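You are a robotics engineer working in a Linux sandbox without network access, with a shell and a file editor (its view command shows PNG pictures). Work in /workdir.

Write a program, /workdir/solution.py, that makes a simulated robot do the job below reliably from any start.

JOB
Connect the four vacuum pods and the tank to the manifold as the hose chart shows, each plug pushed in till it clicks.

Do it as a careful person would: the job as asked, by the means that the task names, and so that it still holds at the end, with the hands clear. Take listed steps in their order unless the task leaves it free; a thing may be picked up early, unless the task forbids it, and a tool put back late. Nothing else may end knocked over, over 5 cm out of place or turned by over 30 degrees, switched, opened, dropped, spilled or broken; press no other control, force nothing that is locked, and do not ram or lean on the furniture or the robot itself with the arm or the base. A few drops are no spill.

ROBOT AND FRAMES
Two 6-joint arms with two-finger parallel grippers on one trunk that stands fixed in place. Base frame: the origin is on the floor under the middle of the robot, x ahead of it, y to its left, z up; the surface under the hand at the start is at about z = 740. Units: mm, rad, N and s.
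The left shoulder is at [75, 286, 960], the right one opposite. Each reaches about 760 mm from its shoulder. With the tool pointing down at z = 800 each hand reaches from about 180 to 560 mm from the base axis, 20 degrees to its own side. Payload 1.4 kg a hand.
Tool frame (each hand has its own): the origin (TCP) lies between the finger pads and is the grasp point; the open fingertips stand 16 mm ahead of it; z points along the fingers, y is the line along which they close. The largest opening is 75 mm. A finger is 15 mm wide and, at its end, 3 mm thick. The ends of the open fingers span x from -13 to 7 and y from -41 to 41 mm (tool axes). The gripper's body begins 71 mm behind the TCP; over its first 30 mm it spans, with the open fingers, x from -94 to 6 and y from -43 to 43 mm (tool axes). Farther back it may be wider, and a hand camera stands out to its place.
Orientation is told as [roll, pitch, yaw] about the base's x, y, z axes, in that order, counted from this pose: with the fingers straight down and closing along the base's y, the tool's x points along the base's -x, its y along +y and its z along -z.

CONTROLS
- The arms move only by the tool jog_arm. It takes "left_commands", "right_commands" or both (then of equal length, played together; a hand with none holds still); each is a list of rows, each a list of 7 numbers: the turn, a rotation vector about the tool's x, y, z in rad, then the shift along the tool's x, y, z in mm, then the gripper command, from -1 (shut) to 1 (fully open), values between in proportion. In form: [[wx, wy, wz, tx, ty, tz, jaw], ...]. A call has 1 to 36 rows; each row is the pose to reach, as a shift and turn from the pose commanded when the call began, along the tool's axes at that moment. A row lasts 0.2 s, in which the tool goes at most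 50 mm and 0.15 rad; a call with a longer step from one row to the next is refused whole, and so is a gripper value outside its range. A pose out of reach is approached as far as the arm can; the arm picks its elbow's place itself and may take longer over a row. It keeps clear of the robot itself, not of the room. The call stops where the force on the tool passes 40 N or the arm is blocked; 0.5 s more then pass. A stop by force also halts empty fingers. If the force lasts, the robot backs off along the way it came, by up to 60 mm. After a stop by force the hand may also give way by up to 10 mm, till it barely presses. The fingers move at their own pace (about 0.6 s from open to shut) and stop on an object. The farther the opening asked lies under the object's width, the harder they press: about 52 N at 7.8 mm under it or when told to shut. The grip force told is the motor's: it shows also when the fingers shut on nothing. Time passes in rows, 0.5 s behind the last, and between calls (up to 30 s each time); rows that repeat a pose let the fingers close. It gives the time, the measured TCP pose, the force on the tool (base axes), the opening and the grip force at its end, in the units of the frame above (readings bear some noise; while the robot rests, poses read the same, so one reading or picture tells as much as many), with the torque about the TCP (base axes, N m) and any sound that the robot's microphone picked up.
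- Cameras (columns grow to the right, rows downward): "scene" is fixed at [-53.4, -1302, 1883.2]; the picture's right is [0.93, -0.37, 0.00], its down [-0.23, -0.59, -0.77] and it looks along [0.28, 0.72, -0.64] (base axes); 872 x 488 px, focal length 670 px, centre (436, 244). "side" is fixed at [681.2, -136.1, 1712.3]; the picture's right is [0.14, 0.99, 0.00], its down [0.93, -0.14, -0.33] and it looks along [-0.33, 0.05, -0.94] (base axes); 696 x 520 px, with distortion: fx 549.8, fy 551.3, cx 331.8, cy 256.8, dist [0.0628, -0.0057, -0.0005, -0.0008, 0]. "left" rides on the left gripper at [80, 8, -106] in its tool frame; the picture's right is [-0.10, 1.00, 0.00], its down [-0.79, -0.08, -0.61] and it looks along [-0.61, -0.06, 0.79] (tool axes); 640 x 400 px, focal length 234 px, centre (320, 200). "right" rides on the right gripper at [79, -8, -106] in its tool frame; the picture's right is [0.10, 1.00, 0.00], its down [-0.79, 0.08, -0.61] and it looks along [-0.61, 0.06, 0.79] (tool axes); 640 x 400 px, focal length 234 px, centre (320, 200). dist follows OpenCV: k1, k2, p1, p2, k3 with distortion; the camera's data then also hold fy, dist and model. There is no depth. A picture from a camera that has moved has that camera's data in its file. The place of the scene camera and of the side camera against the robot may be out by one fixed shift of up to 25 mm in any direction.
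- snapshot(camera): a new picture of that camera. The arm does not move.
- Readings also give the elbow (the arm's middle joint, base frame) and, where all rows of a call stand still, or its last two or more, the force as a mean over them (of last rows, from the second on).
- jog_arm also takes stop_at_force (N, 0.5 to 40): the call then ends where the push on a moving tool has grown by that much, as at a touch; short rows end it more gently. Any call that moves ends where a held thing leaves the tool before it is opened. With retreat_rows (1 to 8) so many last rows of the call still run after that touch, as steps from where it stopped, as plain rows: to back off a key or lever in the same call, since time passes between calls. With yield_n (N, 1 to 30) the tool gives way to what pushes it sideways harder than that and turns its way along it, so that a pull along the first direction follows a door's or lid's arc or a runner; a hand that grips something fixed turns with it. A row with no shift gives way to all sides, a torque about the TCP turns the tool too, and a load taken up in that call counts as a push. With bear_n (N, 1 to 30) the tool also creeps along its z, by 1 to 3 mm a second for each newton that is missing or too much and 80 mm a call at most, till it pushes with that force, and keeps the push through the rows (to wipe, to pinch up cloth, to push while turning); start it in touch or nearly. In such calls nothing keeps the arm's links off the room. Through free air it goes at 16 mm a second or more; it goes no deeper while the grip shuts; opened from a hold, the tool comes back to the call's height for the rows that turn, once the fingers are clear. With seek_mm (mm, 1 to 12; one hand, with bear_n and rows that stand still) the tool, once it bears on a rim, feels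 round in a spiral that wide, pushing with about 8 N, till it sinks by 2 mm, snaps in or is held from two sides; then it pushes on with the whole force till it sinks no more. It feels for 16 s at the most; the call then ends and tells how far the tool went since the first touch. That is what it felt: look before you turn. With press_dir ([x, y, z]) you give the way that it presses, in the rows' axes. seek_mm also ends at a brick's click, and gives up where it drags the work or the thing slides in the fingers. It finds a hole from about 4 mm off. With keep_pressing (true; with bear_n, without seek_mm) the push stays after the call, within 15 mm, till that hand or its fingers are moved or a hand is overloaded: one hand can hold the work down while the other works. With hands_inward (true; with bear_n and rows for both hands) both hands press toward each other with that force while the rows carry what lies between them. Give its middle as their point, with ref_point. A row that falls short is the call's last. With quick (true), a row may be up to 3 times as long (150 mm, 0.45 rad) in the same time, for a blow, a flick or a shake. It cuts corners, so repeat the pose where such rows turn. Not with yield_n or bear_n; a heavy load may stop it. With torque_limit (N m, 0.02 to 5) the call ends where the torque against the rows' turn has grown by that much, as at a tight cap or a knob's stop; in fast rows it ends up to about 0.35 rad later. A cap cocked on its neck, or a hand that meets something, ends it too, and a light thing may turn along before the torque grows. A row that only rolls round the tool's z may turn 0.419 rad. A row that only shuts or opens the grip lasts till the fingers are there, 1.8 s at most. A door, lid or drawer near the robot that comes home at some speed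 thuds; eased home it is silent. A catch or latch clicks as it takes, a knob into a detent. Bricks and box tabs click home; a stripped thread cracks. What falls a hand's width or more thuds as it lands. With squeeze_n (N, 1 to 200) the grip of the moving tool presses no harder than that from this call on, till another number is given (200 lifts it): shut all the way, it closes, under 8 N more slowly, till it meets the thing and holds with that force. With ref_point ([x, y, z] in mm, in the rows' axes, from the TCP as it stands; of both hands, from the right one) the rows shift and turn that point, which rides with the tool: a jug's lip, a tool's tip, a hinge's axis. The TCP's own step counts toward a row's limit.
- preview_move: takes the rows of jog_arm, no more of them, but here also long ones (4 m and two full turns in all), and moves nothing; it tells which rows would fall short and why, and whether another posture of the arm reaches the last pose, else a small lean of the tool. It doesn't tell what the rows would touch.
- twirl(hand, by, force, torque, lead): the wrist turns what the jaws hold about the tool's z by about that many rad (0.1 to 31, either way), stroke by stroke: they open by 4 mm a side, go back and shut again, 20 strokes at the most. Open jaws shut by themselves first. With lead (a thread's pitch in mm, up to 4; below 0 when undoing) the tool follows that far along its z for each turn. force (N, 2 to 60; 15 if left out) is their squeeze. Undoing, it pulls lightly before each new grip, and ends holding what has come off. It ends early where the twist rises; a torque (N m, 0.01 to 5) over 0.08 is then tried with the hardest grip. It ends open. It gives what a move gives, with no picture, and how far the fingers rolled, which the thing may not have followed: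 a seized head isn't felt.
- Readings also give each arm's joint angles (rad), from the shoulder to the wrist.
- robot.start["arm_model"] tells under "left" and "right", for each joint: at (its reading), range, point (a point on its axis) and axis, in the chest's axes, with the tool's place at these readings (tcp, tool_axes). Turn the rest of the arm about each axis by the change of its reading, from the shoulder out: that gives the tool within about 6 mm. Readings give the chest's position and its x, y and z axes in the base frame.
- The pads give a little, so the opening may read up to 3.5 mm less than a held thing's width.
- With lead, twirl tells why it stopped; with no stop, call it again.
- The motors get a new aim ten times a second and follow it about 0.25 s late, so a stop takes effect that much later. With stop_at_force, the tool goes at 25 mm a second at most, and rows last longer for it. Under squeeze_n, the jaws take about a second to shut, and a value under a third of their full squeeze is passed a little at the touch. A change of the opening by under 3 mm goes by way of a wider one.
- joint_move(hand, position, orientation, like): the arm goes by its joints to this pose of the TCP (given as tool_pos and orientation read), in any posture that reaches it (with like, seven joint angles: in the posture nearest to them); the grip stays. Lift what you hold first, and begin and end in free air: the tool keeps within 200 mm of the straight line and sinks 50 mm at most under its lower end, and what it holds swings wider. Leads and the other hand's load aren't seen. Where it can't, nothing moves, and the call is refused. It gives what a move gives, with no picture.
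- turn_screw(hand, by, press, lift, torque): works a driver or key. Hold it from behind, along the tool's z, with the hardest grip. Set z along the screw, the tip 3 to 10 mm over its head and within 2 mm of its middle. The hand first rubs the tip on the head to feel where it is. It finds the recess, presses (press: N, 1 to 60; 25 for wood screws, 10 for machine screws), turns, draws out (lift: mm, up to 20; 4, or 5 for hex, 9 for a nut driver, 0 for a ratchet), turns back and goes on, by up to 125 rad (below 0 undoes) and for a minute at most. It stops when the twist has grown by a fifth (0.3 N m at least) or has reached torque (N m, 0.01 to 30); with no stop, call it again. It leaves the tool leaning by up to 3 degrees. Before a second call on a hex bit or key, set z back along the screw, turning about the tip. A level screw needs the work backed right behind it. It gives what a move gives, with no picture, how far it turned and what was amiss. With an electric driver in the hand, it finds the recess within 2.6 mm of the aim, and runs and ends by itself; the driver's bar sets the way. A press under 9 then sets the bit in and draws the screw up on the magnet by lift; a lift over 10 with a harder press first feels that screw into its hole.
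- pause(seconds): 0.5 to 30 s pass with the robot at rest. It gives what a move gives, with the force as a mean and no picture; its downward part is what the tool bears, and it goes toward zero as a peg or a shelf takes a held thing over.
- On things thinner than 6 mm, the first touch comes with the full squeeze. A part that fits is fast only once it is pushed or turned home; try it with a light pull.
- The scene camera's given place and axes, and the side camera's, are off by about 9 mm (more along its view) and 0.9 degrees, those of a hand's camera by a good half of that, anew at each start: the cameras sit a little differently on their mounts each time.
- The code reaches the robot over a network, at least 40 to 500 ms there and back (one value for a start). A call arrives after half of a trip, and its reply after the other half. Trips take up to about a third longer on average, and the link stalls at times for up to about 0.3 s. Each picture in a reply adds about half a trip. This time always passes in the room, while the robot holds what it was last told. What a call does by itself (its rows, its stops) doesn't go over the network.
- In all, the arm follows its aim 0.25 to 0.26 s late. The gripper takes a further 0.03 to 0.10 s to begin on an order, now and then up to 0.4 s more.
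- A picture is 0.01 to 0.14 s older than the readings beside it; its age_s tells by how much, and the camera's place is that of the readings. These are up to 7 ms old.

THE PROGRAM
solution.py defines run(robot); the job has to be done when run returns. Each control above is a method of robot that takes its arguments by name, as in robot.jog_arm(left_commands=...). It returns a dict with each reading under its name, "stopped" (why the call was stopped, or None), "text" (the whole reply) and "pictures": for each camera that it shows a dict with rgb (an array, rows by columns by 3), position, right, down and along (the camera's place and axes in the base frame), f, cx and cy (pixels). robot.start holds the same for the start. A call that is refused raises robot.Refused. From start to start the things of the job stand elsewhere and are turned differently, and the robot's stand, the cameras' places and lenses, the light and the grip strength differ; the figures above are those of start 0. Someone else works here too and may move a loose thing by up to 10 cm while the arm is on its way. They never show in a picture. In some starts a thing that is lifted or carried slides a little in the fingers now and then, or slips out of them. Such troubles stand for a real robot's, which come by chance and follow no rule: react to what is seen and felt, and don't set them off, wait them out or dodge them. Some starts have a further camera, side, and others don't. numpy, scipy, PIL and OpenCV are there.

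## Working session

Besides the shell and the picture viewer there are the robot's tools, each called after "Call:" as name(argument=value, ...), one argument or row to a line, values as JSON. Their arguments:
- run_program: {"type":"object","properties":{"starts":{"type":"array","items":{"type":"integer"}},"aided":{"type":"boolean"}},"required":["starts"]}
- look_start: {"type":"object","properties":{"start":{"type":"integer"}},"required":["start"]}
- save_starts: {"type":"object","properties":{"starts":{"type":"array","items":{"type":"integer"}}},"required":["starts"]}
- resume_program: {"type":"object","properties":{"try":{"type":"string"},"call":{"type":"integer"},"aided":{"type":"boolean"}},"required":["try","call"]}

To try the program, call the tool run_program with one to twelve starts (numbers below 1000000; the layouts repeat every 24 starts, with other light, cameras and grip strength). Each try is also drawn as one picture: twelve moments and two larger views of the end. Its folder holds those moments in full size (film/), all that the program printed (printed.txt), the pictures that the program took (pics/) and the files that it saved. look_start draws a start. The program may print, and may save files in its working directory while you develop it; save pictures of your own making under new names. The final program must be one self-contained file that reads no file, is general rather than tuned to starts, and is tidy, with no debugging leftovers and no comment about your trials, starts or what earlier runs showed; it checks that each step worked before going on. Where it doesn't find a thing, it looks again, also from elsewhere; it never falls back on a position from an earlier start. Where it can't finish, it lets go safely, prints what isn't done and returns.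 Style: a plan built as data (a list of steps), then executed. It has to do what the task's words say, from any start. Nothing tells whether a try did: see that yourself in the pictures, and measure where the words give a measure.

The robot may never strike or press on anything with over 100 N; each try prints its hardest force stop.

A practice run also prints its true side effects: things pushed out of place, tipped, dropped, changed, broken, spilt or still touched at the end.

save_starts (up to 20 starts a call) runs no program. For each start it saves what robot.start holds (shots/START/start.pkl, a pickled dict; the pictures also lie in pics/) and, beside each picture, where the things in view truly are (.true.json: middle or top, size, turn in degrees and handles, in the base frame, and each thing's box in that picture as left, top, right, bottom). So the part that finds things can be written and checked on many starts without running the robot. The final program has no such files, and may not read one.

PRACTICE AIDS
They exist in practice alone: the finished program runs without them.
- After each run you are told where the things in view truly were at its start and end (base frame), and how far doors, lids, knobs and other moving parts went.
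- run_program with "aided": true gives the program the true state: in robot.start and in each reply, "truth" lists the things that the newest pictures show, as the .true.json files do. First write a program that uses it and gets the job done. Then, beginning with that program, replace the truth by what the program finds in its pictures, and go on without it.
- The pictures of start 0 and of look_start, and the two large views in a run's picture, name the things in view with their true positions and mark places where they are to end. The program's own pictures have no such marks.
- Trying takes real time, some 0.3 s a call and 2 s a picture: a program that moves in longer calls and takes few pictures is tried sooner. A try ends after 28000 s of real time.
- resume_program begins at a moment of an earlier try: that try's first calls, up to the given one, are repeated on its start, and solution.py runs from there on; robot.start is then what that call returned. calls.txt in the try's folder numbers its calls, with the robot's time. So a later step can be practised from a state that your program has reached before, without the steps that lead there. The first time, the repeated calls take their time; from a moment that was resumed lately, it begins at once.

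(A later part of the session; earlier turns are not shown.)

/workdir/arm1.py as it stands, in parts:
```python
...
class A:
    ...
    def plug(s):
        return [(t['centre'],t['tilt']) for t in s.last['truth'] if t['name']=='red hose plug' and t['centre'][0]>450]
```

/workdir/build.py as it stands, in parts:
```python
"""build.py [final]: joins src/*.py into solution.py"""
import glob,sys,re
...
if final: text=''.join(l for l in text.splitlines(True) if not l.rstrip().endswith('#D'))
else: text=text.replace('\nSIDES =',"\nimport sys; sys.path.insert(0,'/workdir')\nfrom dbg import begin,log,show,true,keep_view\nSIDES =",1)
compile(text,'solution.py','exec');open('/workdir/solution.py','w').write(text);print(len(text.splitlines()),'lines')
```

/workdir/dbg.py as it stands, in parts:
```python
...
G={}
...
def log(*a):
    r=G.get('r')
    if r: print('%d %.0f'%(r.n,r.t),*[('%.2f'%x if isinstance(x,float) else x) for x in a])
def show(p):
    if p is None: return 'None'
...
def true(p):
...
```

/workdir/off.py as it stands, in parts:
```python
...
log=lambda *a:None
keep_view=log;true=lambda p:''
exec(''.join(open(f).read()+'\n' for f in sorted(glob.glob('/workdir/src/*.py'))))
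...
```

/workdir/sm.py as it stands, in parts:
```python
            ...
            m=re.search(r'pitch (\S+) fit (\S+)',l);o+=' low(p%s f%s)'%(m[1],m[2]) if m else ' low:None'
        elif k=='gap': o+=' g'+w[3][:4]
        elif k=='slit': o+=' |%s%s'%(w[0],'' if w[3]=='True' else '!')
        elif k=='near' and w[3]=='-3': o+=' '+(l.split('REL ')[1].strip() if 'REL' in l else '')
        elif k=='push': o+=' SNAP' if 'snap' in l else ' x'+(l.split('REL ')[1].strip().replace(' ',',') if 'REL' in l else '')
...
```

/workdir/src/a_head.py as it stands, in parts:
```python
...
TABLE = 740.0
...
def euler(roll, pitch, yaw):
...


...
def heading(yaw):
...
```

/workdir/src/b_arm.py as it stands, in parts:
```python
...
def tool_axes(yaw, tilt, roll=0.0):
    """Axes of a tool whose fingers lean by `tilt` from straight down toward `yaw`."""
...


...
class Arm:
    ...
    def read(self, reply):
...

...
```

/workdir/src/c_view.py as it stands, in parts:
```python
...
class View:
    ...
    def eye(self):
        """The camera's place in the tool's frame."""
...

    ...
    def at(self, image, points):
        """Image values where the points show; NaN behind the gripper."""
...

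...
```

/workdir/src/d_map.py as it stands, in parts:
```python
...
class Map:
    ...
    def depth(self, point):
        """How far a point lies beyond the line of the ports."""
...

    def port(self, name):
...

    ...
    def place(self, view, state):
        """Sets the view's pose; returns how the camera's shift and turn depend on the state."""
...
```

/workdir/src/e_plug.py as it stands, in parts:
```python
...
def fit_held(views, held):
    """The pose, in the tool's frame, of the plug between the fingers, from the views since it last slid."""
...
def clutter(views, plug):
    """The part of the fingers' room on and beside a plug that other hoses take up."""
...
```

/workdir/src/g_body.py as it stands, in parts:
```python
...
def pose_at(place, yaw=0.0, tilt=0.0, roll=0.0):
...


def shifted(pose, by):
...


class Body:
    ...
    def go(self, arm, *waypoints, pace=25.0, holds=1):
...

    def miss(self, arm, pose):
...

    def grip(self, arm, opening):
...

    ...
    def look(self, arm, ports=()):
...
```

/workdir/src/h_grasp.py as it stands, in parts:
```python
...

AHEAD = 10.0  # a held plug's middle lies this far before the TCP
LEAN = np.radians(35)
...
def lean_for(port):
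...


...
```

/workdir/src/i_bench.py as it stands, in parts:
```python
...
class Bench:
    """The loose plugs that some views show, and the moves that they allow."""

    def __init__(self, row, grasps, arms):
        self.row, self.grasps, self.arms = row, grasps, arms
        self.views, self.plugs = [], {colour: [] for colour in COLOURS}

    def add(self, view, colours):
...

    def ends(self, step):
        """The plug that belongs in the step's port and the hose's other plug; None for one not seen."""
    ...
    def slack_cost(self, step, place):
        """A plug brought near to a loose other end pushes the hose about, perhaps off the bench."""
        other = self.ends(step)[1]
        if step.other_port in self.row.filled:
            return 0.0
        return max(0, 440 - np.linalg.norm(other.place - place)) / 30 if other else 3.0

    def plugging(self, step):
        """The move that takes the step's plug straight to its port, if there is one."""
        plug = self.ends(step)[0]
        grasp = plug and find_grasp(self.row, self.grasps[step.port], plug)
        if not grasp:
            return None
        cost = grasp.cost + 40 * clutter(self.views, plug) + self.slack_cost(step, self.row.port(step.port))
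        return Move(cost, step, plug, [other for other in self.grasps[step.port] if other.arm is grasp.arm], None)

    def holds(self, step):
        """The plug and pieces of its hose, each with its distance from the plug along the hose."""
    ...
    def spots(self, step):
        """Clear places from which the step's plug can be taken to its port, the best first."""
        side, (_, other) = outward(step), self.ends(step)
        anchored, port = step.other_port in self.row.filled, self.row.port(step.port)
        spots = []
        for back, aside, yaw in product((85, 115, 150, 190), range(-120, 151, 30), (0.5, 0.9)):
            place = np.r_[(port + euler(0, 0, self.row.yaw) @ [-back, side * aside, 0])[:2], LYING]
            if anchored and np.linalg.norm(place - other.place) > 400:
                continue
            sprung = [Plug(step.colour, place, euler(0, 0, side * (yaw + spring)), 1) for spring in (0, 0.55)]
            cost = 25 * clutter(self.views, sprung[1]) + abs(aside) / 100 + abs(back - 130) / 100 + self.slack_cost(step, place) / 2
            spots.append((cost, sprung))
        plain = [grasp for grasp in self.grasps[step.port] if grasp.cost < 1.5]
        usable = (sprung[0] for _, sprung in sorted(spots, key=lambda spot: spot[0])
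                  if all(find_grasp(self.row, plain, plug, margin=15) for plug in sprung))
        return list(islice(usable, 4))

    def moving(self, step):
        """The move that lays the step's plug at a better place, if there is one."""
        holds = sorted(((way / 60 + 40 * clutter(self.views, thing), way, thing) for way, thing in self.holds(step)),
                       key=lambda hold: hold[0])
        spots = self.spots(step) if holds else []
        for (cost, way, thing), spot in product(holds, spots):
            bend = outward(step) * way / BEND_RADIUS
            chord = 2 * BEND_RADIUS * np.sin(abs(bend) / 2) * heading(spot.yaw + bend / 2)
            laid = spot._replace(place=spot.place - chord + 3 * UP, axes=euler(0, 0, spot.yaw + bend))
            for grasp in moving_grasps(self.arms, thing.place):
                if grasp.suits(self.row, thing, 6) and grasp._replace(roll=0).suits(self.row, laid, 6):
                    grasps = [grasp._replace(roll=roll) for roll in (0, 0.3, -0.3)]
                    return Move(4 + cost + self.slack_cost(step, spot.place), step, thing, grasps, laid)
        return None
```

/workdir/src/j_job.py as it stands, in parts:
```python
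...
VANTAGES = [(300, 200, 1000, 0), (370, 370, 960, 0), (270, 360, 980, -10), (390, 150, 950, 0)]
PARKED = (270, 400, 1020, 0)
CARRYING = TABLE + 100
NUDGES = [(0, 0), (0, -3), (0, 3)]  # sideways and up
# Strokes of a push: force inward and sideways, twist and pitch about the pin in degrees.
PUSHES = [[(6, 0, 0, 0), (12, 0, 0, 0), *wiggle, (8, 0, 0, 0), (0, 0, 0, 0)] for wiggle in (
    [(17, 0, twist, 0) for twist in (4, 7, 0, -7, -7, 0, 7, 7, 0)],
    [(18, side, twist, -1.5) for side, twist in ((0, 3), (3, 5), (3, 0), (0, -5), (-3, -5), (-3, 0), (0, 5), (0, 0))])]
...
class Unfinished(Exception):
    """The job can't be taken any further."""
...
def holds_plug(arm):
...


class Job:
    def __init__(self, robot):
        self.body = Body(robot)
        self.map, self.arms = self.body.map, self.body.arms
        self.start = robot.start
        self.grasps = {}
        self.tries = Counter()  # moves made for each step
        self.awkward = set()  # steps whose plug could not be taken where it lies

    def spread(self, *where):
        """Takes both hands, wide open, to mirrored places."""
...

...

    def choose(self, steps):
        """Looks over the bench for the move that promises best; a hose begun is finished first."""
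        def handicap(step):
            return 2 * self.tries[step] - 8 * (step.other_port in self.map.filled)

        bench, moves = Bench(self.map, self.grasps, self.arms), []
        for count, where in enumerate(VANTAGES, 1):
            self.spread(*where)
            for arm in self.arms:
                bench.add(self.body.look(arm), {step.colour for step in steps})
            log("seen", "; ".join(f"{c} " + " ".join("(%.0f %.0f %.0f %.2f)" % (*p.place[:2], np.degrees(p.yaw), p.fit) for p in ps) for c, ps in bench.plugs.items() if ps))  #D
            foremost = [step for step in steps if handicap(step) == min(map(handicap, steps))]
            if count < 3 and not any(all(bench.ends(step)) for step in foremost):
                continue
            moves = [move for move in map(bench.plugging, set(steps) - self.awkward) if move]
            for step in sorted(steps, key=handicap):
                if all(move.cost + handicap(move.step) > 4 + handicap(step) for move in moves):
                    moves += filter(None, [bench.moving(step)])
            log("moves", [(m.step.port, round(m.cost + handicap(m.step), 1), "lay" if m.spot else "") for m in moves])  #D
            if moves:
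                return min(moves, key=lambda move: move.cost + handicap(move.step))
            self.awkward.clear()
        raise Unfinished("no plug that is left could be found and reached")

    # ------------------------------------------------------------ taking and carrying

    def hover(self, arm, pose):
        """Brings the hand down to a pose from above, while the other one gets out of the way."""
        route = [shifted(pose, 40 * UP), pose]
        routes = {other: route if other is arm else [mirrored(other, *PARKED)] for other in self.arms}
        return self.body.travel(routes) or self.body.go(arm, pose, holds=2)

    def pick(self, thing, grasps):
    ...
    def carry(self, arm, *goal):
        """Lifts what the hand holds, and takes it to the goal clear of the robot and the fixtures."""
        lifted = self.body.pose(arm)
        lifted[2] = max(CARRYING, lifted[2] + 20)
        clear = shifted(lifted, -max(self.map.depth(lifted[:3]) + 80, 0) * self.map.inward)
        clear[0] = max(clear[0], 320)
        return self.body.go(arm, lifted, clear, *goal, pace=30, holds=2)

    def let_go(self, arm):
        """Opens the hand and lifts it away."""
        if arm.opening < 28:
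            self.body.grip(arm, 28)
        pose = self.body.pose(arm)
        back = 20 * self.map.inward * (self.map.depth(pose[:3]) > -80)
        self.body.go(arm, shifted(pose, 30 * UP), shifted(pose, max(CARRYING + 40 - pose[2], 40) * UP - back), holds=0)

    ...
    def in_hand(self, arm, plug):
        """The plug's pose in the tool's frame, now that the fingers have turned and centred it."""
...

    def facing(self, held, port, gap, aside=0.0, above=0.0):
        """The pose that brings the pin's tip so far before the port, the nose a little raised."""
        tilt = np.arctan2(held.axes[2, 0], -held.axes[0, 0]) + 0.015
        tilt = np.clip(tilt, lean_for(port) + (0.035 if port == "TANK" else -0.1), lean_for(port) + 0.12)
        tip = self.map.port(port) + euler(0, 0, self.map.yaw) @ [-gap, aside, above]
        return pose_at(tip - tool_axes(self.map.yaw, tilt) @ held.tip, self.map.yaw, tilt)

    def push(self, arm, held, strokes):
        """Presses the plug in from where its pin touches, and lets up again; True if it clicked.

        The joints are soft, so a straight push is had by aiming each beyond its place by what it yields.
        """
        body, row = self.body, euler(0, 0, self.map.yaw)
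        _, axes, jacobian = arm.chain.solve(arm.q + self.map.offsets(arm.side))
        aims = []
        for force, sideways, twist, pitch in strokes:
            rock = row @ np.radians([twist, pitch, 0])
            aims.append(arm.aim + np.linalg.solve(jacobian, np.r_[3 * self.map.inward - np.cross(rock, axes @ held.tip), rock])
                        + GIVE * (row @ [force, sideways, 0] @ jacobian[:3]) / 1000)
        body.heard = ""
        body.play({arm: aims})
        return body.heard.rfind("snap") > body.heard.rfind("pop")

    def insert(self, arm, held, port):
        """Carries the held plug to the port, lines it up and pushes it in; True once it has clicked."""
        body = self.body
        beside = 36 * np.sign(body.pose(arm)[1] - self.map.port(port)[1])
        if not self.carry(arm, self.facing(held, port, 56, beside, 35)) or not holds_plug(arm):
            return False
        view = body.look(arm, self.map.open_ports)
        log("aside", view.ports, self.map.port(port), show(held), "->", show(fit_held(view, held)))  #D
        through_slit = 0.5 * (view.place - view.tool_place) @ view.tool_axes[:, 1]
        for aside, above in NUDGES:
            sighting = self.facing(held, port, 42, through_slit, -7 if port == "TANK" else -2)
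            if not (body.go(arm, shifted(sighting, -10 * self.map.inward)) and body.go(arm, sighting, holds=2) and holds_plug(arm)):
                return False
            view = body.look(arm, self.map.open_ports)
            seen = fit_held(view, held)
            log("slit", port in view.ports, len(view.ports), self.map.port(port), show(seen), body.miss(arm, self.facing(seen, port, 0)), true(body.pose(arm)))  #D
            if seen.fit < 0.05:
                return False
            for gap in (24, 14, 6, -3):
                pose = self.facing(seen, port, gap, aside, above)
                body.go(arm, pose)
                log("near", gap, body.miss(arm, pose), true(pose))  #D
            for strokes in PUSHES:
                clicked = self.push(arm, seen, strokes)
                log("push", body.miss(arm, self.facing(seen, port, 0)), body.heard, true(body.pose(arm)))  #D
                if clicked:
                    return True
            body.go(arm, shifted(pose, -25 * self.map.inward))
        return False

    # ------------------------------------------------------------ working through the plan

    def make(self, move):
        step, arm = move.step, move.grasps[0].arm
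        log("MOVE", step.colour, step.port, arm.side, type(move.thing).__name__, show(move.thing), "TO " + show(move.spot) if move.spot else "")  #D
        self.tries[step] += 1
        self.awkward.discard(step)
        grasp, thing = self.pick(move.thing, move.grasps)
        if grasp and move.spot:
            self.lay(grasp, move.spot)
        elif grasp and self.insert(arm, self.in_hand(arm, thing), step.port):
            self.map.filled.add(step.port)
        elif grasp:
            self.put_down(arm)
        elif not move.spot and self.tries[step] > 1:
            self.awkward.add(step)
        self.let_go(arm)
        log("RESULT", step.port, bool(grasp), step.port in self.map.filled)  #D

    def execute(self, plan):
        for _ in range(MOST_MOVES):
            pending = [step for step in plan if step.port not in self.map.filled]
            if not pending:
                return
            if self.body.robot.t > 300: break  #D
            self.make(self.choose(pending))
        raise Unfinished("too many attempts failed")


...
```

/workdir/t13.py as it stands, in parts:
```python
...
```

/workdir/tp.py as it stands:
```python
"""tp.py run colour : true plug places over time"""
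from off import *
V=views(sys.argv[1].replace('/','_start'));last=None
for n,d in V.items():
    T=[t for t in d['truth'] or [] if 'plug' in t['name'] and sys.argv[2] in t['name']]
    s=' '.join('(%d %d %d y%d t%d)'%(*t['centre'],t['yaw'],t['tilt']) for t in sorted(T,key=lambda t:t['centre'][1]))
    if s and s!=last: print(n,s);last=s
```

View /workdir/v/a.png

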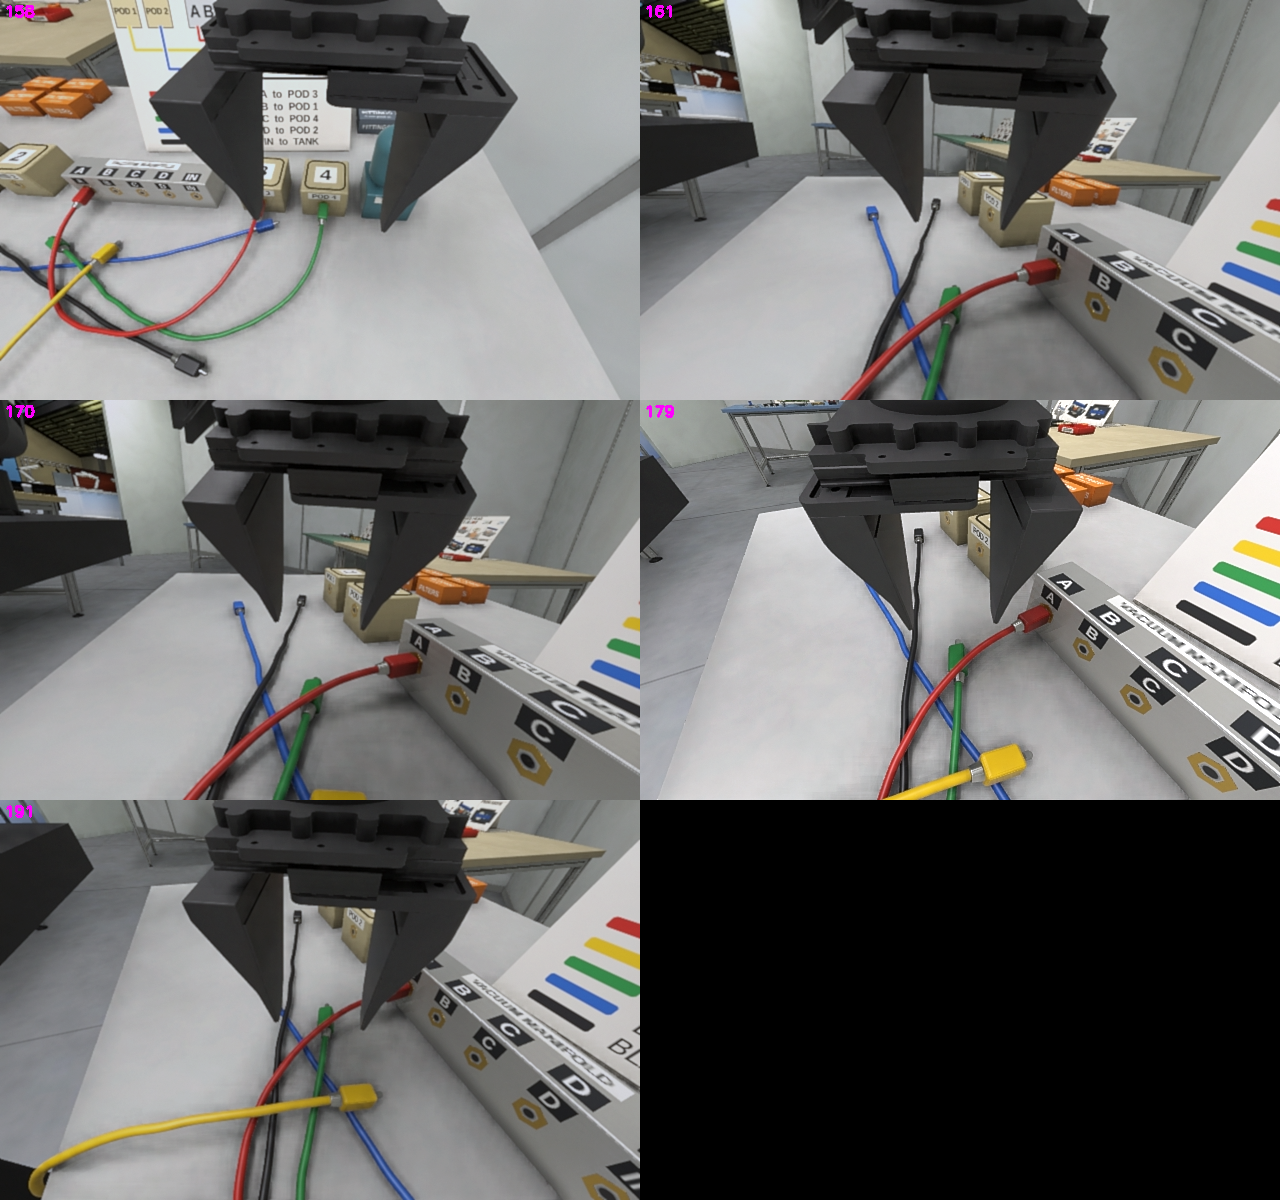

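```bash
cd /workdir
python - <<'E'
def sub(f,a,b):
    s=open(f).read();assert s.count(a)==1,(f,a,s.count(a));open(f,'w').write(s.replace(a,b))
sub('src/h_grasp.py','AHEAD = 10.0','AHEAD = 12.0')
f='src/i_bench.py'
sub(f,'''    def __init__(self, row, grasps, arms):
        self.row, self.grasps, self.arms = row, grasps, arms
''','''    def __init__(self, row, grasps, arms, failures):
        self.row, self.grasps, self.arms, self.failures = row, grasps, arms, failures
''')
sub(f,'''        return max(0, 440 - np.linalg.norm(other.place - place)) / 30 if other else 3.0
''','''        if not other:
            return 5.0
        return max(0, 450 - np.linalg.norm(other.place - place)) / 30 * (1 + max(0, 340 - other.place[0]) / 30)

    def distance(self, colour):
        """How far a hose lies from the row."""
        return np.mean([-self.row.depth(plug.place) for plug in self.plugs[colour][:2]] or 150)

    def trouble(self, thing):
        """The cost of what may hinder the fingers at a thing: other hoses, and whatever did so before."""
        failed = sum(other.colour == thing.colour and np.linalg.norm(other.place - thing.place) < 25 for other in self.failures)
        beside = [np.cross(self.row.inward, thing.place - self.row.port(port))[2] for port in self.row.filled]
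        under_hose = -self.row.depth(thing.place) < 130 and min(np.abs(beside), default=np.inf) < 25
        return 40 * clutter(self.views, thing) + 3.5 * failed + 5 * under_hose
''')
sub(f,'cost = grasp.cost + 40 * clutter(self.views, plug) +','cost = grasp.cost + self.trouble(plug) +')
sub(f,'''((way / 60 + 40 * clutter(self.views, thing), way, thing) for way, thing in self.holds(step)),
                       key=lambda hold: hold[0])''','''((way / 60 + self.trouble(thing), way, thing) for way, thing in self.holds(step)), key=lambda hold: hold[0])''')
sub(f,'cost = 25 * clutter(self.views, sprung[1]) +','cost = 0.6 * self.trouble(sprung[1]) +')
f='src/j_job.py'
sub(f,'CARRYING = TABLE + 100','CARRYING = TABLE + 85')
sub(f,'NUDGES = [(0, 0), (0, -3), (0, 3)]  # sideways and up','NUDGES = (0, -2, 2)  # up or down, at each try to put a plug in')
sub(f,"        self.awkward = set()  # steps whose plug could not be taken where it lies\n","        self.failures = []  # things as they lay when they could not be taken\n")
s=open(f).read()
a=s.index('    def choose(');b=s.index('    # ------------------------------------------------------------ taking and carrying')
s=s[:a]+'''    def choose(self, steps):
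        """Looks over the bench for the move that promises best.

        A hose begun is finished first. Then comes the one nearest to the row, before others are laid over it.
        """
        bench = Bench(self.map, self.grasps, self.arms, self.failures)
        for count, where in enumerate(VANTAGES, 1):
            self.spread(*where)
            for arm in self.arms:
                bench.add(self.body.look(arm), {step.colour for step in steps})
            log("seen", "; ".join(f"{c} " + " ".join("(%.0f %.0f %.0f %.2f)" % (*p.place[:2], np.degrees(p.yaw), p.fit) for p in ps) for c, ps in bench.plugs.items() if ps), unseated(self.map))  #D
            delays = {step: 2 * self.tries[step] + (-12 if step.other_port in self.map.filled else bench.distance(step.colour) / 8)
                      for step in steps}
            steps = sorted(steps, key=delays.get)
            if count < 3 and not all(bench.ends(steps[0])):
                continue
            moves = [move for move in map(bench.plugging, steps) if move]
            for step in steps:
                if all(move.cost + delays[move.step] > 4 + delays[step] for move in moves):
                    moves += filter(None, [bench.moving(step)])
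            log("moves", [(m.step.port, round(m.cost, 1), round(delays[m.step]), "lay" if m.spot else "") for m in moves])  #D
            if moves:
                return min(moves, key=lambda move: move.cost + delays[move.step])
        raise Unfinished("no plug that is left could be found and reached")

'''+s[b:]
a=s.index('    def facing(');b=s.index('    def push(')
s=s[:a]+'''    def secure(self, arm, plug):
        """Looks how the plug sits in the fingers, and takes it anew if that is too far back or forward."""
        body = self.body
        views = [body.look(arm)]
        held = fit_held(views, self.in_hand(arm, plug))
        off = held.place @ held.axes[:, 0] - AHEAD
        log("grip", show(self.in_hand(arm, plug)), "->", show(held), off)  #D
        if abs(off) > 4.5:
            pose = body.pose(arm)
            body.grip(arm, 24)
            body.go(arm, shifted(pose, off * heading(pose[3])))
            body.grip(arm, 0)
            views = [body.look(arm)]
            held = fit_held(views, held._replace(place=held.at([-off, 0, 0])))
            log("regrip", show(held), held.place @ held.axes[:, 0] - AHEAD)  #D
        return held, views

    def facing(self, held, port, gap, aside=0.0, above=0.0):
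        """The pose that brings the pin's tip so far before the port, the nose a little raised."""
        tilt = np.arctan2(held.axes[2, 0], -held.axes[0, 0]) + 0.015
        tilt = np.clip(tilt, lean_for(port) + (0.035 if port == "TANK" else -0.1), lean_for(port) + 0.12)
        tip = self.map.port(port) + euler(0, 0, self.map.yaw) @ [-gap, aside, above]
        return pose_at(tip - tool_axes(self.map.yaw, tilt) @ held.tip, self.map.yaw, tilt)

'''+s[b:]
a=s.index('    def insert(');b=s.index('    # ------------------------------------------------------------ working through')
s=s[:a]+'''    def insert(self, arm, plug, port):
        """Carries the held plug to the port, lines it up and pushes it in; True once it has clicked."""
        body = self.body
        held, views = self.secure(arm, plug)
        beside = 36 * np.sign(body.pose(arm)[1] - self.map.port(port)[1])
        for nudge in NUDGES:
            if not (self.carry(arm, self.facing(held, port, 56, beside, 35)) and holds_plug(arm)):
                return False
            views.append(body.look(arm, self.map.open_ports))
            log("aside", views[-1].ports, self.map.port(port), show(held))  #D
            sighting = self.facing(held, port, 42, views[-1].eye[1] / 2, -7 if port == "TANK" else -2)
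            if not (body.go(arm, shifted(sighting, -10 * self.map.inward)) and body.go(arm, sighting, holds=2) and holds_plug(arm)):
                return False
            views.append(body.look(arm, self.map.open_ports))
            held = fit_held(views[-3:], held)
            log("slit", port in views[-1].ports, len(views[-1].ports), self.map.port(port), show(held), body.miss(arm, self.facing(held, port, 0)), true(body.pose(arm)))  #D
            if held.fit < 0.07:
                return False
            # Along the camera's line of sight, the pin meets the hole even if its distance is misjudged.
            sight = tool_axes(*self.facing(held, port, 0)[3:]) @ (held.tip - views[-1].eye)
            for gap in (22, 13, 6, -4):
                pose = self.facing(held, port, gap, 0, nudge - gap * sight[2] / (sight @ self.map.inward))
                body.go(arm, pose)
                log("near", gap, body.miss(arm, pose), true(pose))  #D
            for strokes in PUSHES:
                clicked = self.push(arm, held, strokes)
                log("push", body.miss(arm, self.facing(held, port, 0)), body.heard, true(body.pose(arm)))  #D
                if clicked:
                    return True
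            body.go(arm, shifted(pose, -30 * self.map.inward))
        return False

'''+s[b:]
open(f,'w').write(s)
sub(f,"        self.awkward.discard(step)\n","")
sub(f,"self.insert(arm, self.in_hand(arm, thing), step.port)","self.insert(arm, thing, step.port)")
sub(f,'''        elif not move.spot and self.tries[step] > 1:
            self.awkward.add(step)
''','''        else:
            self.failures.append(move.thing)
''')
sub(f,"robot.t > 300","robot.t > 700")
sub(f,'''        clear = shifted(lifted, -max(self.map.depth(lifted[:3]) + 80, 0) * self.map.inward)
''','''        clear = shifted(lifted, -max(self.map.depth(lifted[:3]) + 85, 0) * self.map.inward)
''')
sub(f,"max(CARRYING + 40 - pose[2], 40)","max(CARRYING + 55 - pose[2], 40)")
sub('build.py','keep_view\\nSIDES','keep_view,unseated\\nSIDES')
sub('off.py',"true=lambda p:''","true=unseated=lambda p:''")
sub('sm.py',"w[3]=='-3'","w[3] in('-3','-4')")
sub('sm.py',"        elif k=='gap'","        elif k=='grip': o+=' off'+w[-1][:4]\n        elif k=='regrip': o+=' RE'+w[-1][:4]\n        elif k=='seen' and 'OUT' in l: print('   ',w[0],l[l.index('OUT'):].strip())\n        elif k=='gap'")
open('dbg.py','a').write('''
def unseated(m):
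    r=G['r'];x,y=G['row'];o=[]
    P={"POD 1": 320, "POD 2": 215, "A": 90, "B": 45, "C": 0, "D": -45, "IN": -90,"POD 3": -195, "POD 4": -295, "TANK": -395}
    for t in r.truth or []:
        if 'plug' not in t['name']: continue
        c=t['centre']
        for p in m.filled:
            if abs(c[1]-y-P[p])<5 and abs(c[2]-771)<6 and x-30<c[0]<x-15.5: o.append('%s dx%d'%(p,c[0]-x+22))
        if c[2]<735: o.append('%s z%d'%(t['name'].split()[0],c[2]))
    return 'OUT '+' '.join(o) if o else ''
''')
E
python build.py
```

```text
1368 lines
```

Call:
run_program(
  starts=[0,1,3,5,10,14,17,20],
  aided=true,
)

```text
start 0: the program ran to its end; ended at 399 s after 271 calls; force stops 0; side effects: none; picture: runs/023_start0/film.png
truly, at the start (base frame, mm): red hose middle [384.0, -190.0, 746.0]; red hose plug middle [330.0, 63.0, 748.0], turned -66.0 degrees; red hose plug middle [397.0, -451.0, 747.0], turned 107.0 degrees; yellow hose middle [265.0, -76.0, 744.0]; yellow hose plug middle [246.0, 185.0, 747.0], turned 17.0 degrees; yellow hose plug middle [285.0, -337.0, 747.0], turned 152.0 degrees; green hose middle [449.0, -162.0, 746.0]; green hose plug middle [486.0, 97.0, 747.0], turned 95.0 degrees; green hose plug middle [439.0, -422.0, 747.0], turned 82.0 degrees; blue hose middle [414.0, -31.0, 744.0]; blue hose plug middle [370.0, 227.0, 747.0], turned 100.0 degrees; blue hose plug middle [489.0, -280.0, 747.0], turned 139.0 degrees; black hose middle [387.0, 11.0, 746.0]; black hose plug middle [474.0, 256.0, 747.0], turned 45.0 degrees; black hose plug middle [330.0, -241.0, 747.0], turned 156.0 degrees; hose chart middle [765.0, -195.0, 873.0], turned -85.0 degrees
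truly, at the end (base frame, mm): red hose middle [387.0, -128.0, 756.0]; red hose plug middle [507.0, 15.0, 772.0], turned -28.0 degrees; red hose plug middle [507.0, -270.0, 772.0], turned 149.0 degrees; yellow hose middle [385.0, 108.0, 756.0]; yellow hose plug middle [507.0, 245.0, 771.0], turned 31.0 degrees; yellow hose plug middle [507.0, -30.0, 771.0], turned -140.0 degrees; green hose middle [389.0, -221.0, 755.0]; green hose plug middle [507.0, -75.0, 772.0], turned 17.0 degrees; green hose plug middle [507.0, -370.0, 772.0], turned -174.0 degrees; blue hose middle [385.0, 6.0, 753.0]; blue hose plug middle [507.0, 140.0, 771.0], turned 12.0 degrees; blue hose plug middle [507.0, -120.0, 772.0], turned 157.0 degrees; black hose middle [391.0, -316.0, 757.0]; black hose plug middle [507.0, -165.0, 772.0], turned 38.0 degrees; black hose plug middle [506.0, -469.0, 771.0], turned -173.0 degrees

start 1: the program ran to its end; ended at 707 s after 433 calls; force stops 1, the hardest at 44 N; side effects: none; picture: runs/023_start1/film.png
truly, at the start (base frame, mm): red hose middle [320.0, 62.0, 747.0]; red hose plug middle [379.0, 317.0, 747.0], turned 80.0 degrees; red hose plug middle [263.0, -194.0, 747.0], turned -96.0 degrees; yellow hose middle [235.0, -84.0, 744.0]; yellow hose plug middle [206.0, 176.0, 747.0], turned 34.0 degrees; yellow hose plug middle [264.0, -345.0, 747.0], turned 155.0 degrees; green hose middle [366.0, -62.0, 744.0]; green hose plug middle [372.0, 199.0, 747.0], turned 100.0 degrees; green hose plug middle [363.0, -324.0, 747.0], turned 71.0 degrees; blue hose middle [333.0, -34.0, 744.0]; blue hose plug middle [315.0, 227.0, 747.0], turned 73.0 degrees; blue hose plug middle [320.0, -294.0, 747.0], turned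 120.0 degrees; black hose middle [277.0, 89.0, 745.0]; black hose plug middle [279.0, 345.0, 747.0], turned 168.0 degrees; black hose plug middle [351.0, -158.0, 751.0], turned 22.0 degrees; hose chart middle [632.0, -49.0, 873.0], turned -78.0 degrees
truly, at the end (base frame, mm): red hose middle [303.0, -58.0, 757.0]; red hose plug middle [406.0, 66.0, 772.0], turned 70.0 degrees; red hose plug middle [405.0, -220.0, 771.0], turned -172.0 degrees; yellow hose middle [285.0, 159.0, 755.0]; yellow hose plug middle [407.0, 295.0, 772.0], turned 55.0 degrees; yellow hose plug middle [406.0, 20.0, 771.0], turned -173.0 degrees; green hose middle [312.0, -136.0, 764.0]; green hose plug middle [405.0, -23.0, 772.0], turned 113.0 degrees; green hose plug middle [406.0, -318.0, 772.0], turned 141.0 degrees; blue hose middle [292.0, 40.0, 753.0]; blue hose plug middle [406.0, 191.0, 771.0], turned 61.0 degrees; blue hose plug middle [375.0, -85.0, 755.0], turned -9.0 degrees; black hose middle [314.0, -242.0, 766.0]; black hose plug middle [406.0, -113.0, 772.0], turned 86.0 degrees; black hose plug middle [405.0, -419.0, 772.0], turned 87.0 degrees

start 3: the program ran to its end; ended at 642 s after 356 calls; force stops 1, the hardest at 40 N; side effects: none; picture: runs/023_start3/film.png
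truly, at the start (base frame, mm): red hose middle [305.0, -66.0, 744.0]; red hose plug middle [292.0, 196.0, 747.0], turned 98.0 degrees; red hose plug middle [318.0, -327.0, 747.0], turned 85.0 degrees; yellow hose middle [242.0, -136.0, 744.0]; yellow hose plug middle [184.0, 120.0, 747.0], turned 26.0 degrees; yellow hose plug middle [299.0, -391.0, 747.0], turned 160.0 degrees; green hose middle [378.0, -47.0, 744.0]; green hose plug middle [393.0, 214.0, 747.0], turned 90.0 degrees; green hose plug middle [368.0, -309.0, 747.0], turned 97.0 degrees; blue hose middle [361.0, 156.0, 745.0]; blue hose plug middle [338.0, 417.0, 747.0], turned 103.0 degrees; blue hose plug middle [396.0, -103.0, 748.0], turned -78.0 degrees; black hose middle [323.0, 152.0, 744.0]; black hose plug middle [302.0, 413.0, 747.0], turned 134.0 degrees; black hose plug middle [343.0, -109.0, 747.0], turned 65.0 degrees; hose chart middle [647.0, 43.0, 873.0], turned -85.0 degrees
truly, at the end (base frame, mm): red hose middle [289.0, -35.0, 755.0]; red hose plug middle [407.0, 115.0, 772.0], turned -23.0 degrees; red hose plug middle [407.0, -170.0, 772.0], turned 178.0 degrees; yellow hose middle [285.0, 202.0, 758.0]; yellow hose plug middle [407.0, 345.0, 772.0], turned -90.0 degrees; yellow hose plug middle [407.0, 70.0, 772.0], turned -90.0 degrees; green hose middle [303.0, -146.0, 755.0]; green hose plug middle [406.0, 25.0, 772.0], turned 13.0 degrees; green hose plug middle [405.0, -271.0, 771.0], turned 126.0 degrees; blue hose middle [307.0, 67.0, 762.0]; blue hose plug middle [406.0, 239.0, 772.0], turned 77.0 degrees; blue hose plug middle [406.0, -21.0, 772.0], turned 99.0 degrees; black hose middle [294.0, -212.0, 762.0]; black hose plug middle [407.0, -65.0, 772.0],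 turned -19.0 degrees; black hose plug middle [407.0, -370.0, 772.0], turned -101.0 degrees

start 5: the program ran to its end; ended at 749 s after 453 calls; force stops 0; side effects: vh black plug a on the floor; vh black plug b is still touched; picture: runs/023_start5/film.png
truly, at the start (base frame, mm): red hose middle [396.0, -44.0, 747.0]; red hose plug middle [379.0, 216.0, 749.0], turned -169.0 degrees; red hose plug middle [384.0, -305.0, 748.0], turned -8.0 degrees; yellow hose middle [440.0, -182.0, 745.0]; yellow hose plug middle [493.0, 75.0, 748.0], turned -103.0 degrees; yellow hose plug middle [383.0, -437.0, 747.0], turned 73.0 degrees; green hose middle [475.0, -49.0, 744.0]; green hose plug middle [478.0, 212.0, 747.0], turned 99.0 degrees; green hose plug middle [472.0, -311.0, 747.0], turned 64.0 degrees; blue hose middle [405.0, 99.0, 744.0]; blue hose plug middle [382.0, 359.0, 747.0], turned 76.0 degrees; blue hose plug middle [426.0, -162.0, 747.0], turned 98.0 degrees; black hose middle [383.0, 113.0, 746.0]; black hose plug middle [432.0, 370.0, 747.0], turned -60.0 degrees; black hose plug middle [340.0, -145.0, 747.0], turned 148.0 degrees
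truly, at the end (base frame, mm): red hose middle [396.0, 254.0, 761.0]; red hose plug middle [491.0, 189.0, 765.0], turned -13.0 degrees; red hose plug middle [319.0, 77.0, 747.0], turned 11.0 degrees; yellow hose middle [328.0, 169.0, 746.0]; yellow hose plug middle [455.0, 364.0, 747.0], turned 122.0 degrees; yellow hose plug middle [360.0, -70.0, 747.0], turned 24.0 degrees; green hose middle [392.0, -107.0, 759.0]; green hose plug middle [506.0, 26.0, 772.0], turned 46.0 degrees; green hose plug middle [506.0, -269.0, 772.0], turned 167.0 degrees; blue hose middle [398.0, 94.0, 760.0]; blue hose plug middle [506.0, 240.0, 772.0], turned -11.0 degrees; blue hose plug middle [506.0, -19.0, 772.0], turned 87.0 degrees; black hose middle [207.0, 169.0, 39.0]; black hose plug middle [314.0, 86.0, 7.0], turned -145.0 degrees; black hose plug middle [123.0, 60.0, 157.0], turned 32.0 degrees

start 10: the program ran to its end; ended at 718 s after 434 calls; force stops 0; side effects: none; picture: runs/023_start10/film.png
truly, at the start (base frame, mm): red hose middle [428.0, -108.0, 744.0]; red hose plug middle [393.0, 151.0, 747.0], turned 80.0 degrees; red hose plug middle [463.0, -367.0, 747.0], turned 61.0 degrees; yellow hose middle [306.0, -150.0, 744.0]; yellow hose plug middle [255.0, 107.0, 747.0], turned 24.0 degrees; yellow hose plug middle [357.0, -407.0, 747.0], turned 159.0 degrees; green hose middle [491.0, 68.0, 744.0]; green hose plug middle [507.0, 329.0, 747.0], turned 113.0 degrees; green hose plug middle [480.0, -194.0, 747.0], turned 94.0 degrees; blue hose middle [432.0, 9.0, 746.0]; blue hose plug middle [475.0, 266.0, 747.0], turned 97.0 degrees; blue hose plug middle [378.0, -247.0, 747.0], turned -104.0 degrees; black hose middle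 [334.0, 122.0, 744.0]; black hose plug middle [318.0, 383.0, 747.0], turned 134.0 degrees; black hose plug middle [350.0, -139.0, 747.0], turned 64.0 degrees
truly, at the end (base frame, mm): red hose middle [388.0, -28.0, 756.0]; red hose plug middle [506.0, 115.0, 771.0], turned 18.0 degrees; red hose plug middle [506.0, -170.0, 771.0], turned 152.0 degrees; yellow hose middle [385.0, 208.0, 758.0]; yellow hose plug middle [506.0, 345.0, 772.0], turned 38.0 degrees; yellow hose plug middle [507.0, 70.0, 772.0], turned -119.0 degrees; green hose middle [388.0, -122.0, 753.0]; green hose plug middle [506.0, 25.0, 771.0], turned 16.0 degrees; green hose plug middle [505.0, -269.0, 772.0], turned 162.0 degrees; blue hose middle [384.0, 117.0, 753.0]; blue hose plug middle [507.0, 240.0, 772.0], turned 14.0 degrees; blue hose plug middle [506.0, -19.0, 772.0], turned -172.0 degrees; black hose middle [370.0, 139.0, 756.0]; black hose plug middle [370.0, -3.0, 753.0], turned -8.0 degrees; black hose plug middle [309.0, 13.0, 749.0], turned -14.0 degrees

start 14: the program ran to its end; ended at 734 s after 388 calls; force stops 2, the hardest at 55 N; side effects: vh red plug a on the floor; vh red plug b on the floor; picture: runs/023_start14/film.png
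truly, at the start (base frame, mm): red hose middle [389.0, -106.0, 746.0]; red hose plug middle [458.0, 146.0, 748.0], turned -107.0 degrees; red hose plug middle [333.0, -362.0, 747.0], turned 82.0 degrees; yellow hose middle [273.0, -38.0, 744.0]; yellow hose plug middle [267.0, 224.0, 747.0], turned 15.0 degrees; yellow hose plug middle [280.0, -300.0, 747.0], turned 149.0 degrees; green hose middle [421.0, 10.0, 744.0]; green hose plug middle [408.0, 271.0, 747.0], turned 91.0 degrees; green hose plug middle [405.0, -250.0, 747.0], turned 53.0 degrees; blue hose middle [354.0, 82.0, 744.0]; blue hose plug middle [339.0, 343.0, 747.0], turned 82.0 degrees; blue hose plug middle [386.0, -177.0, 748.0], turned -80.0 degrees; black hose middle [402.0, 136.0, 754.0]; black hose plug middle [367.0, 390.0, 747.0], turned 168.0 degrees; black hose plug middle [506.0, -85.0, 811.0], turned 90.0 degrees; hose chart middle [699.0, 98.0, 873.0], turned -82.0 degrees
truly, at the end (base frame, mm): red hose middle [137.0, 324.0, 39.0]; red hose plug middle [119.0, 135.0, 23.0], turned -33.0 degrees; red hose plug middle [122.0, 574.0, 7.0], turned -177.0 degrees; yellow hose middle [152.0, 73.0, 624.0]; yellow hose plug middle [123.0, 77.0, 379.0], turned 126.0 degrees; yellow hose plug middle [306.0, 91.0, 764.0], turned -89.0 degrees; green hose middle [281.0, 26.0, 768.0]; green hose plug middle [454.0, 76.0, 771.0], turned -74.0 degrees; green hose plug middle [300.0, -134.0, 756.0], turned -28.0 degrees; blue hose middle [223.0, 39.0, 714.0]; blue hose plug middle [100.0, 48.0, 528.0], turned 174.0 degrees; blue hose plug middle [456.0, 30.0, 771.0], turned 23.0 degrees; black hose middle [284.0, 78.0, 765.0]; black hose plug middle [455.0, -13.0, 772.0], turned 80.0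 degrees; black hose plug middle [322.0, 115.0, 753.0], turned 113.0 degrees

start 17: the program ran to its end; ended at 417 s after 312 calls; force stops 1, the hardest at 40 N; side effects: vh black plug a on the floor; vh black plug b on the floor; picture: runs/023_start17/film.png
truly, at the start (base frame, mm): red hose middle [378.0, -8.0, 744.0]; red hose plug middle [438.0, 246.0, 747.0], turned 122.0 degrees; red hose plug middle [319.0, -263.0, 747.0], turned 140.0 degrees; yellow hose middle [286.0, -233.0, 744.0]; yellow hose plug middle [303.0, 28.0, 747.0], turned 72.0 degrees; yellow hose plug middle [274.0, -494.0, 747.0], turned 115.0 degrees; green hose middle [412.0, -167.0, 744.0]; green hose plug middle [434.0, 94.0, 747.0], turned 118.0 degrees; green hose plug middle [391.0, -428.0, 747.0], turned 62.0 degrees; blue hose middle [366.0, -15.0, 746.0]; blue hose plug middle [346.0, 245.0, 747.0], turned 64.0 degrees; blue hose plug middle [388.0, -276.0, 747.0], turned 109.0 degrees; black hose middle [264.0, -102.0, 746.0]; black hose plug middle [251.0, 159.0, 747.0], turned 124.0 degrees; black hose plug middle [307.0, -360.0, 748.0], turned -77.0 degrees; hose chart middle [694.0, -159.0, 873.0], turned -81.0 degrees
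truly, at the end (base frame, mm): red hose middle [338.0, -126.0, 752.0]; red hose plug middle [456.0, 15.0, 771.0], turned 9.0 degrees; red hose plug middle [456.0, -270.0, 772.0], turned -158.0 degrees; yellow hose middle [335.0, 108.0, 756.0]; yellow hose plug middle [457.0, 245.0, 772.0], turned 0.0 degrees; yellow hose plug middle [456.0, -30.0, 771.0], turned 180.0 degrees; green hose middle [339.0, -220.0, 757.0]; green hose plug middle [456.0, -75.0, 773.0], turned 158.0 degrees; green hose plug middle [457.0, -370.0, 772.0], turned -108.0 degrees; blue hose middle [333.0, 11.0, 754.0]; blue hose plug middle [457.0, 140.0, 771.0], turned 3.0 degrees; blue hose plug middle [457.0, -120.0, 772.0], turned -163.0 degrees; black hose middle [205.0, -500.0, 5.0]; black hose plug middle [393.0, -411.0, 7.0], turned 147.0 degrees; black hose plug middle [67.0, -362.0, 8.0], turned -174.0 degrees

start 20: the program ran to its end; ended at 485 s after 307 calls; force stops 1, the hardest at 40 N; side effects: none; picture: runs/023_start20/film.png
truly, at the start (base frame, mm): red hose middle [393.0, 18.0, 744.0]; red hose plug middle [452.0, 268.0, 748.0], turned -114.0 degrees; red hose plug middle [386.0, -242.0, 747.0], turned 79.0 degrees; yellow hose middle [249.0, -11.0, 744.0]; yellow hose plug middle [244.0, 251.0, 747.0], turned 14.0 degrees; yellow hose plug middle [254.0, -273.0, 747.0], turned 148.0 degrees; green hose middle [372.0, 94.0, 746.0]; green hose plug middle [358.0, 353.0, 747.0], turned 149.0 degrees; green hose plug middle [426.0, -161.0, 747.0], turned -80.0 degrees; blue hose middle [435.0, 177.0, 744.0]; blue hose plug middle [441.0, 438.0, 747.0], turned 55.0 degrees; blue hose plug middle [435.0, -85.0, 747.0], turned 86.0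 degrees; black hose middle [326.0, 170.0, 744.0]; black hose plug middle [364.0, 428.0, 747.0], turned 42.0 degrees; black hose plug middle [293.0, -90.0, 747.0], turned 74.0 degrees; hose chart middle [722.0, 52.0, 873.0], turned -92.0 degrees
truly, at the end (base frame, mm): red hose middle [289.0, 19.0, 751.0]; red hose plug middle [295.0, 239.0, 747.0], turned 146.0 degrees; red hose plug middle [456.0, -71.0, 772.0], turned -111.0 degrees; yellow hose middle [335.0, 298.0, 756.0]; yellow hose plug middle [456.0, 445.0, 771.0], turned 7.0 degrees; yellow hose plug middle [456.0, 170.0, 771.0], turned -177.0 degrees; green hose middle [340.0, -21.0, 754.0]; green hose plug middle [457.0, 125.0, 772.0], turned 86.0 degrees; green hose plug middle [456.0, -170.0, 771.0], turned 170.0 degrees; blue hose middle [347.0, 188.0, 753.0]; blue hose plug middle [457.0, 340.0, 772.0], turned 20.0 degrees; blue hose plug middle [457.0, 80.0, 772.0], turned 177.0 degrees; black hose middle [341.0, -117.0, 756.0]; black hose plug middle [457.0, 35.0, 772.0], turned -30.0 degrees; black hose plug middle [457.0, -270.0, 772.0], turned -165.0 degrees
```

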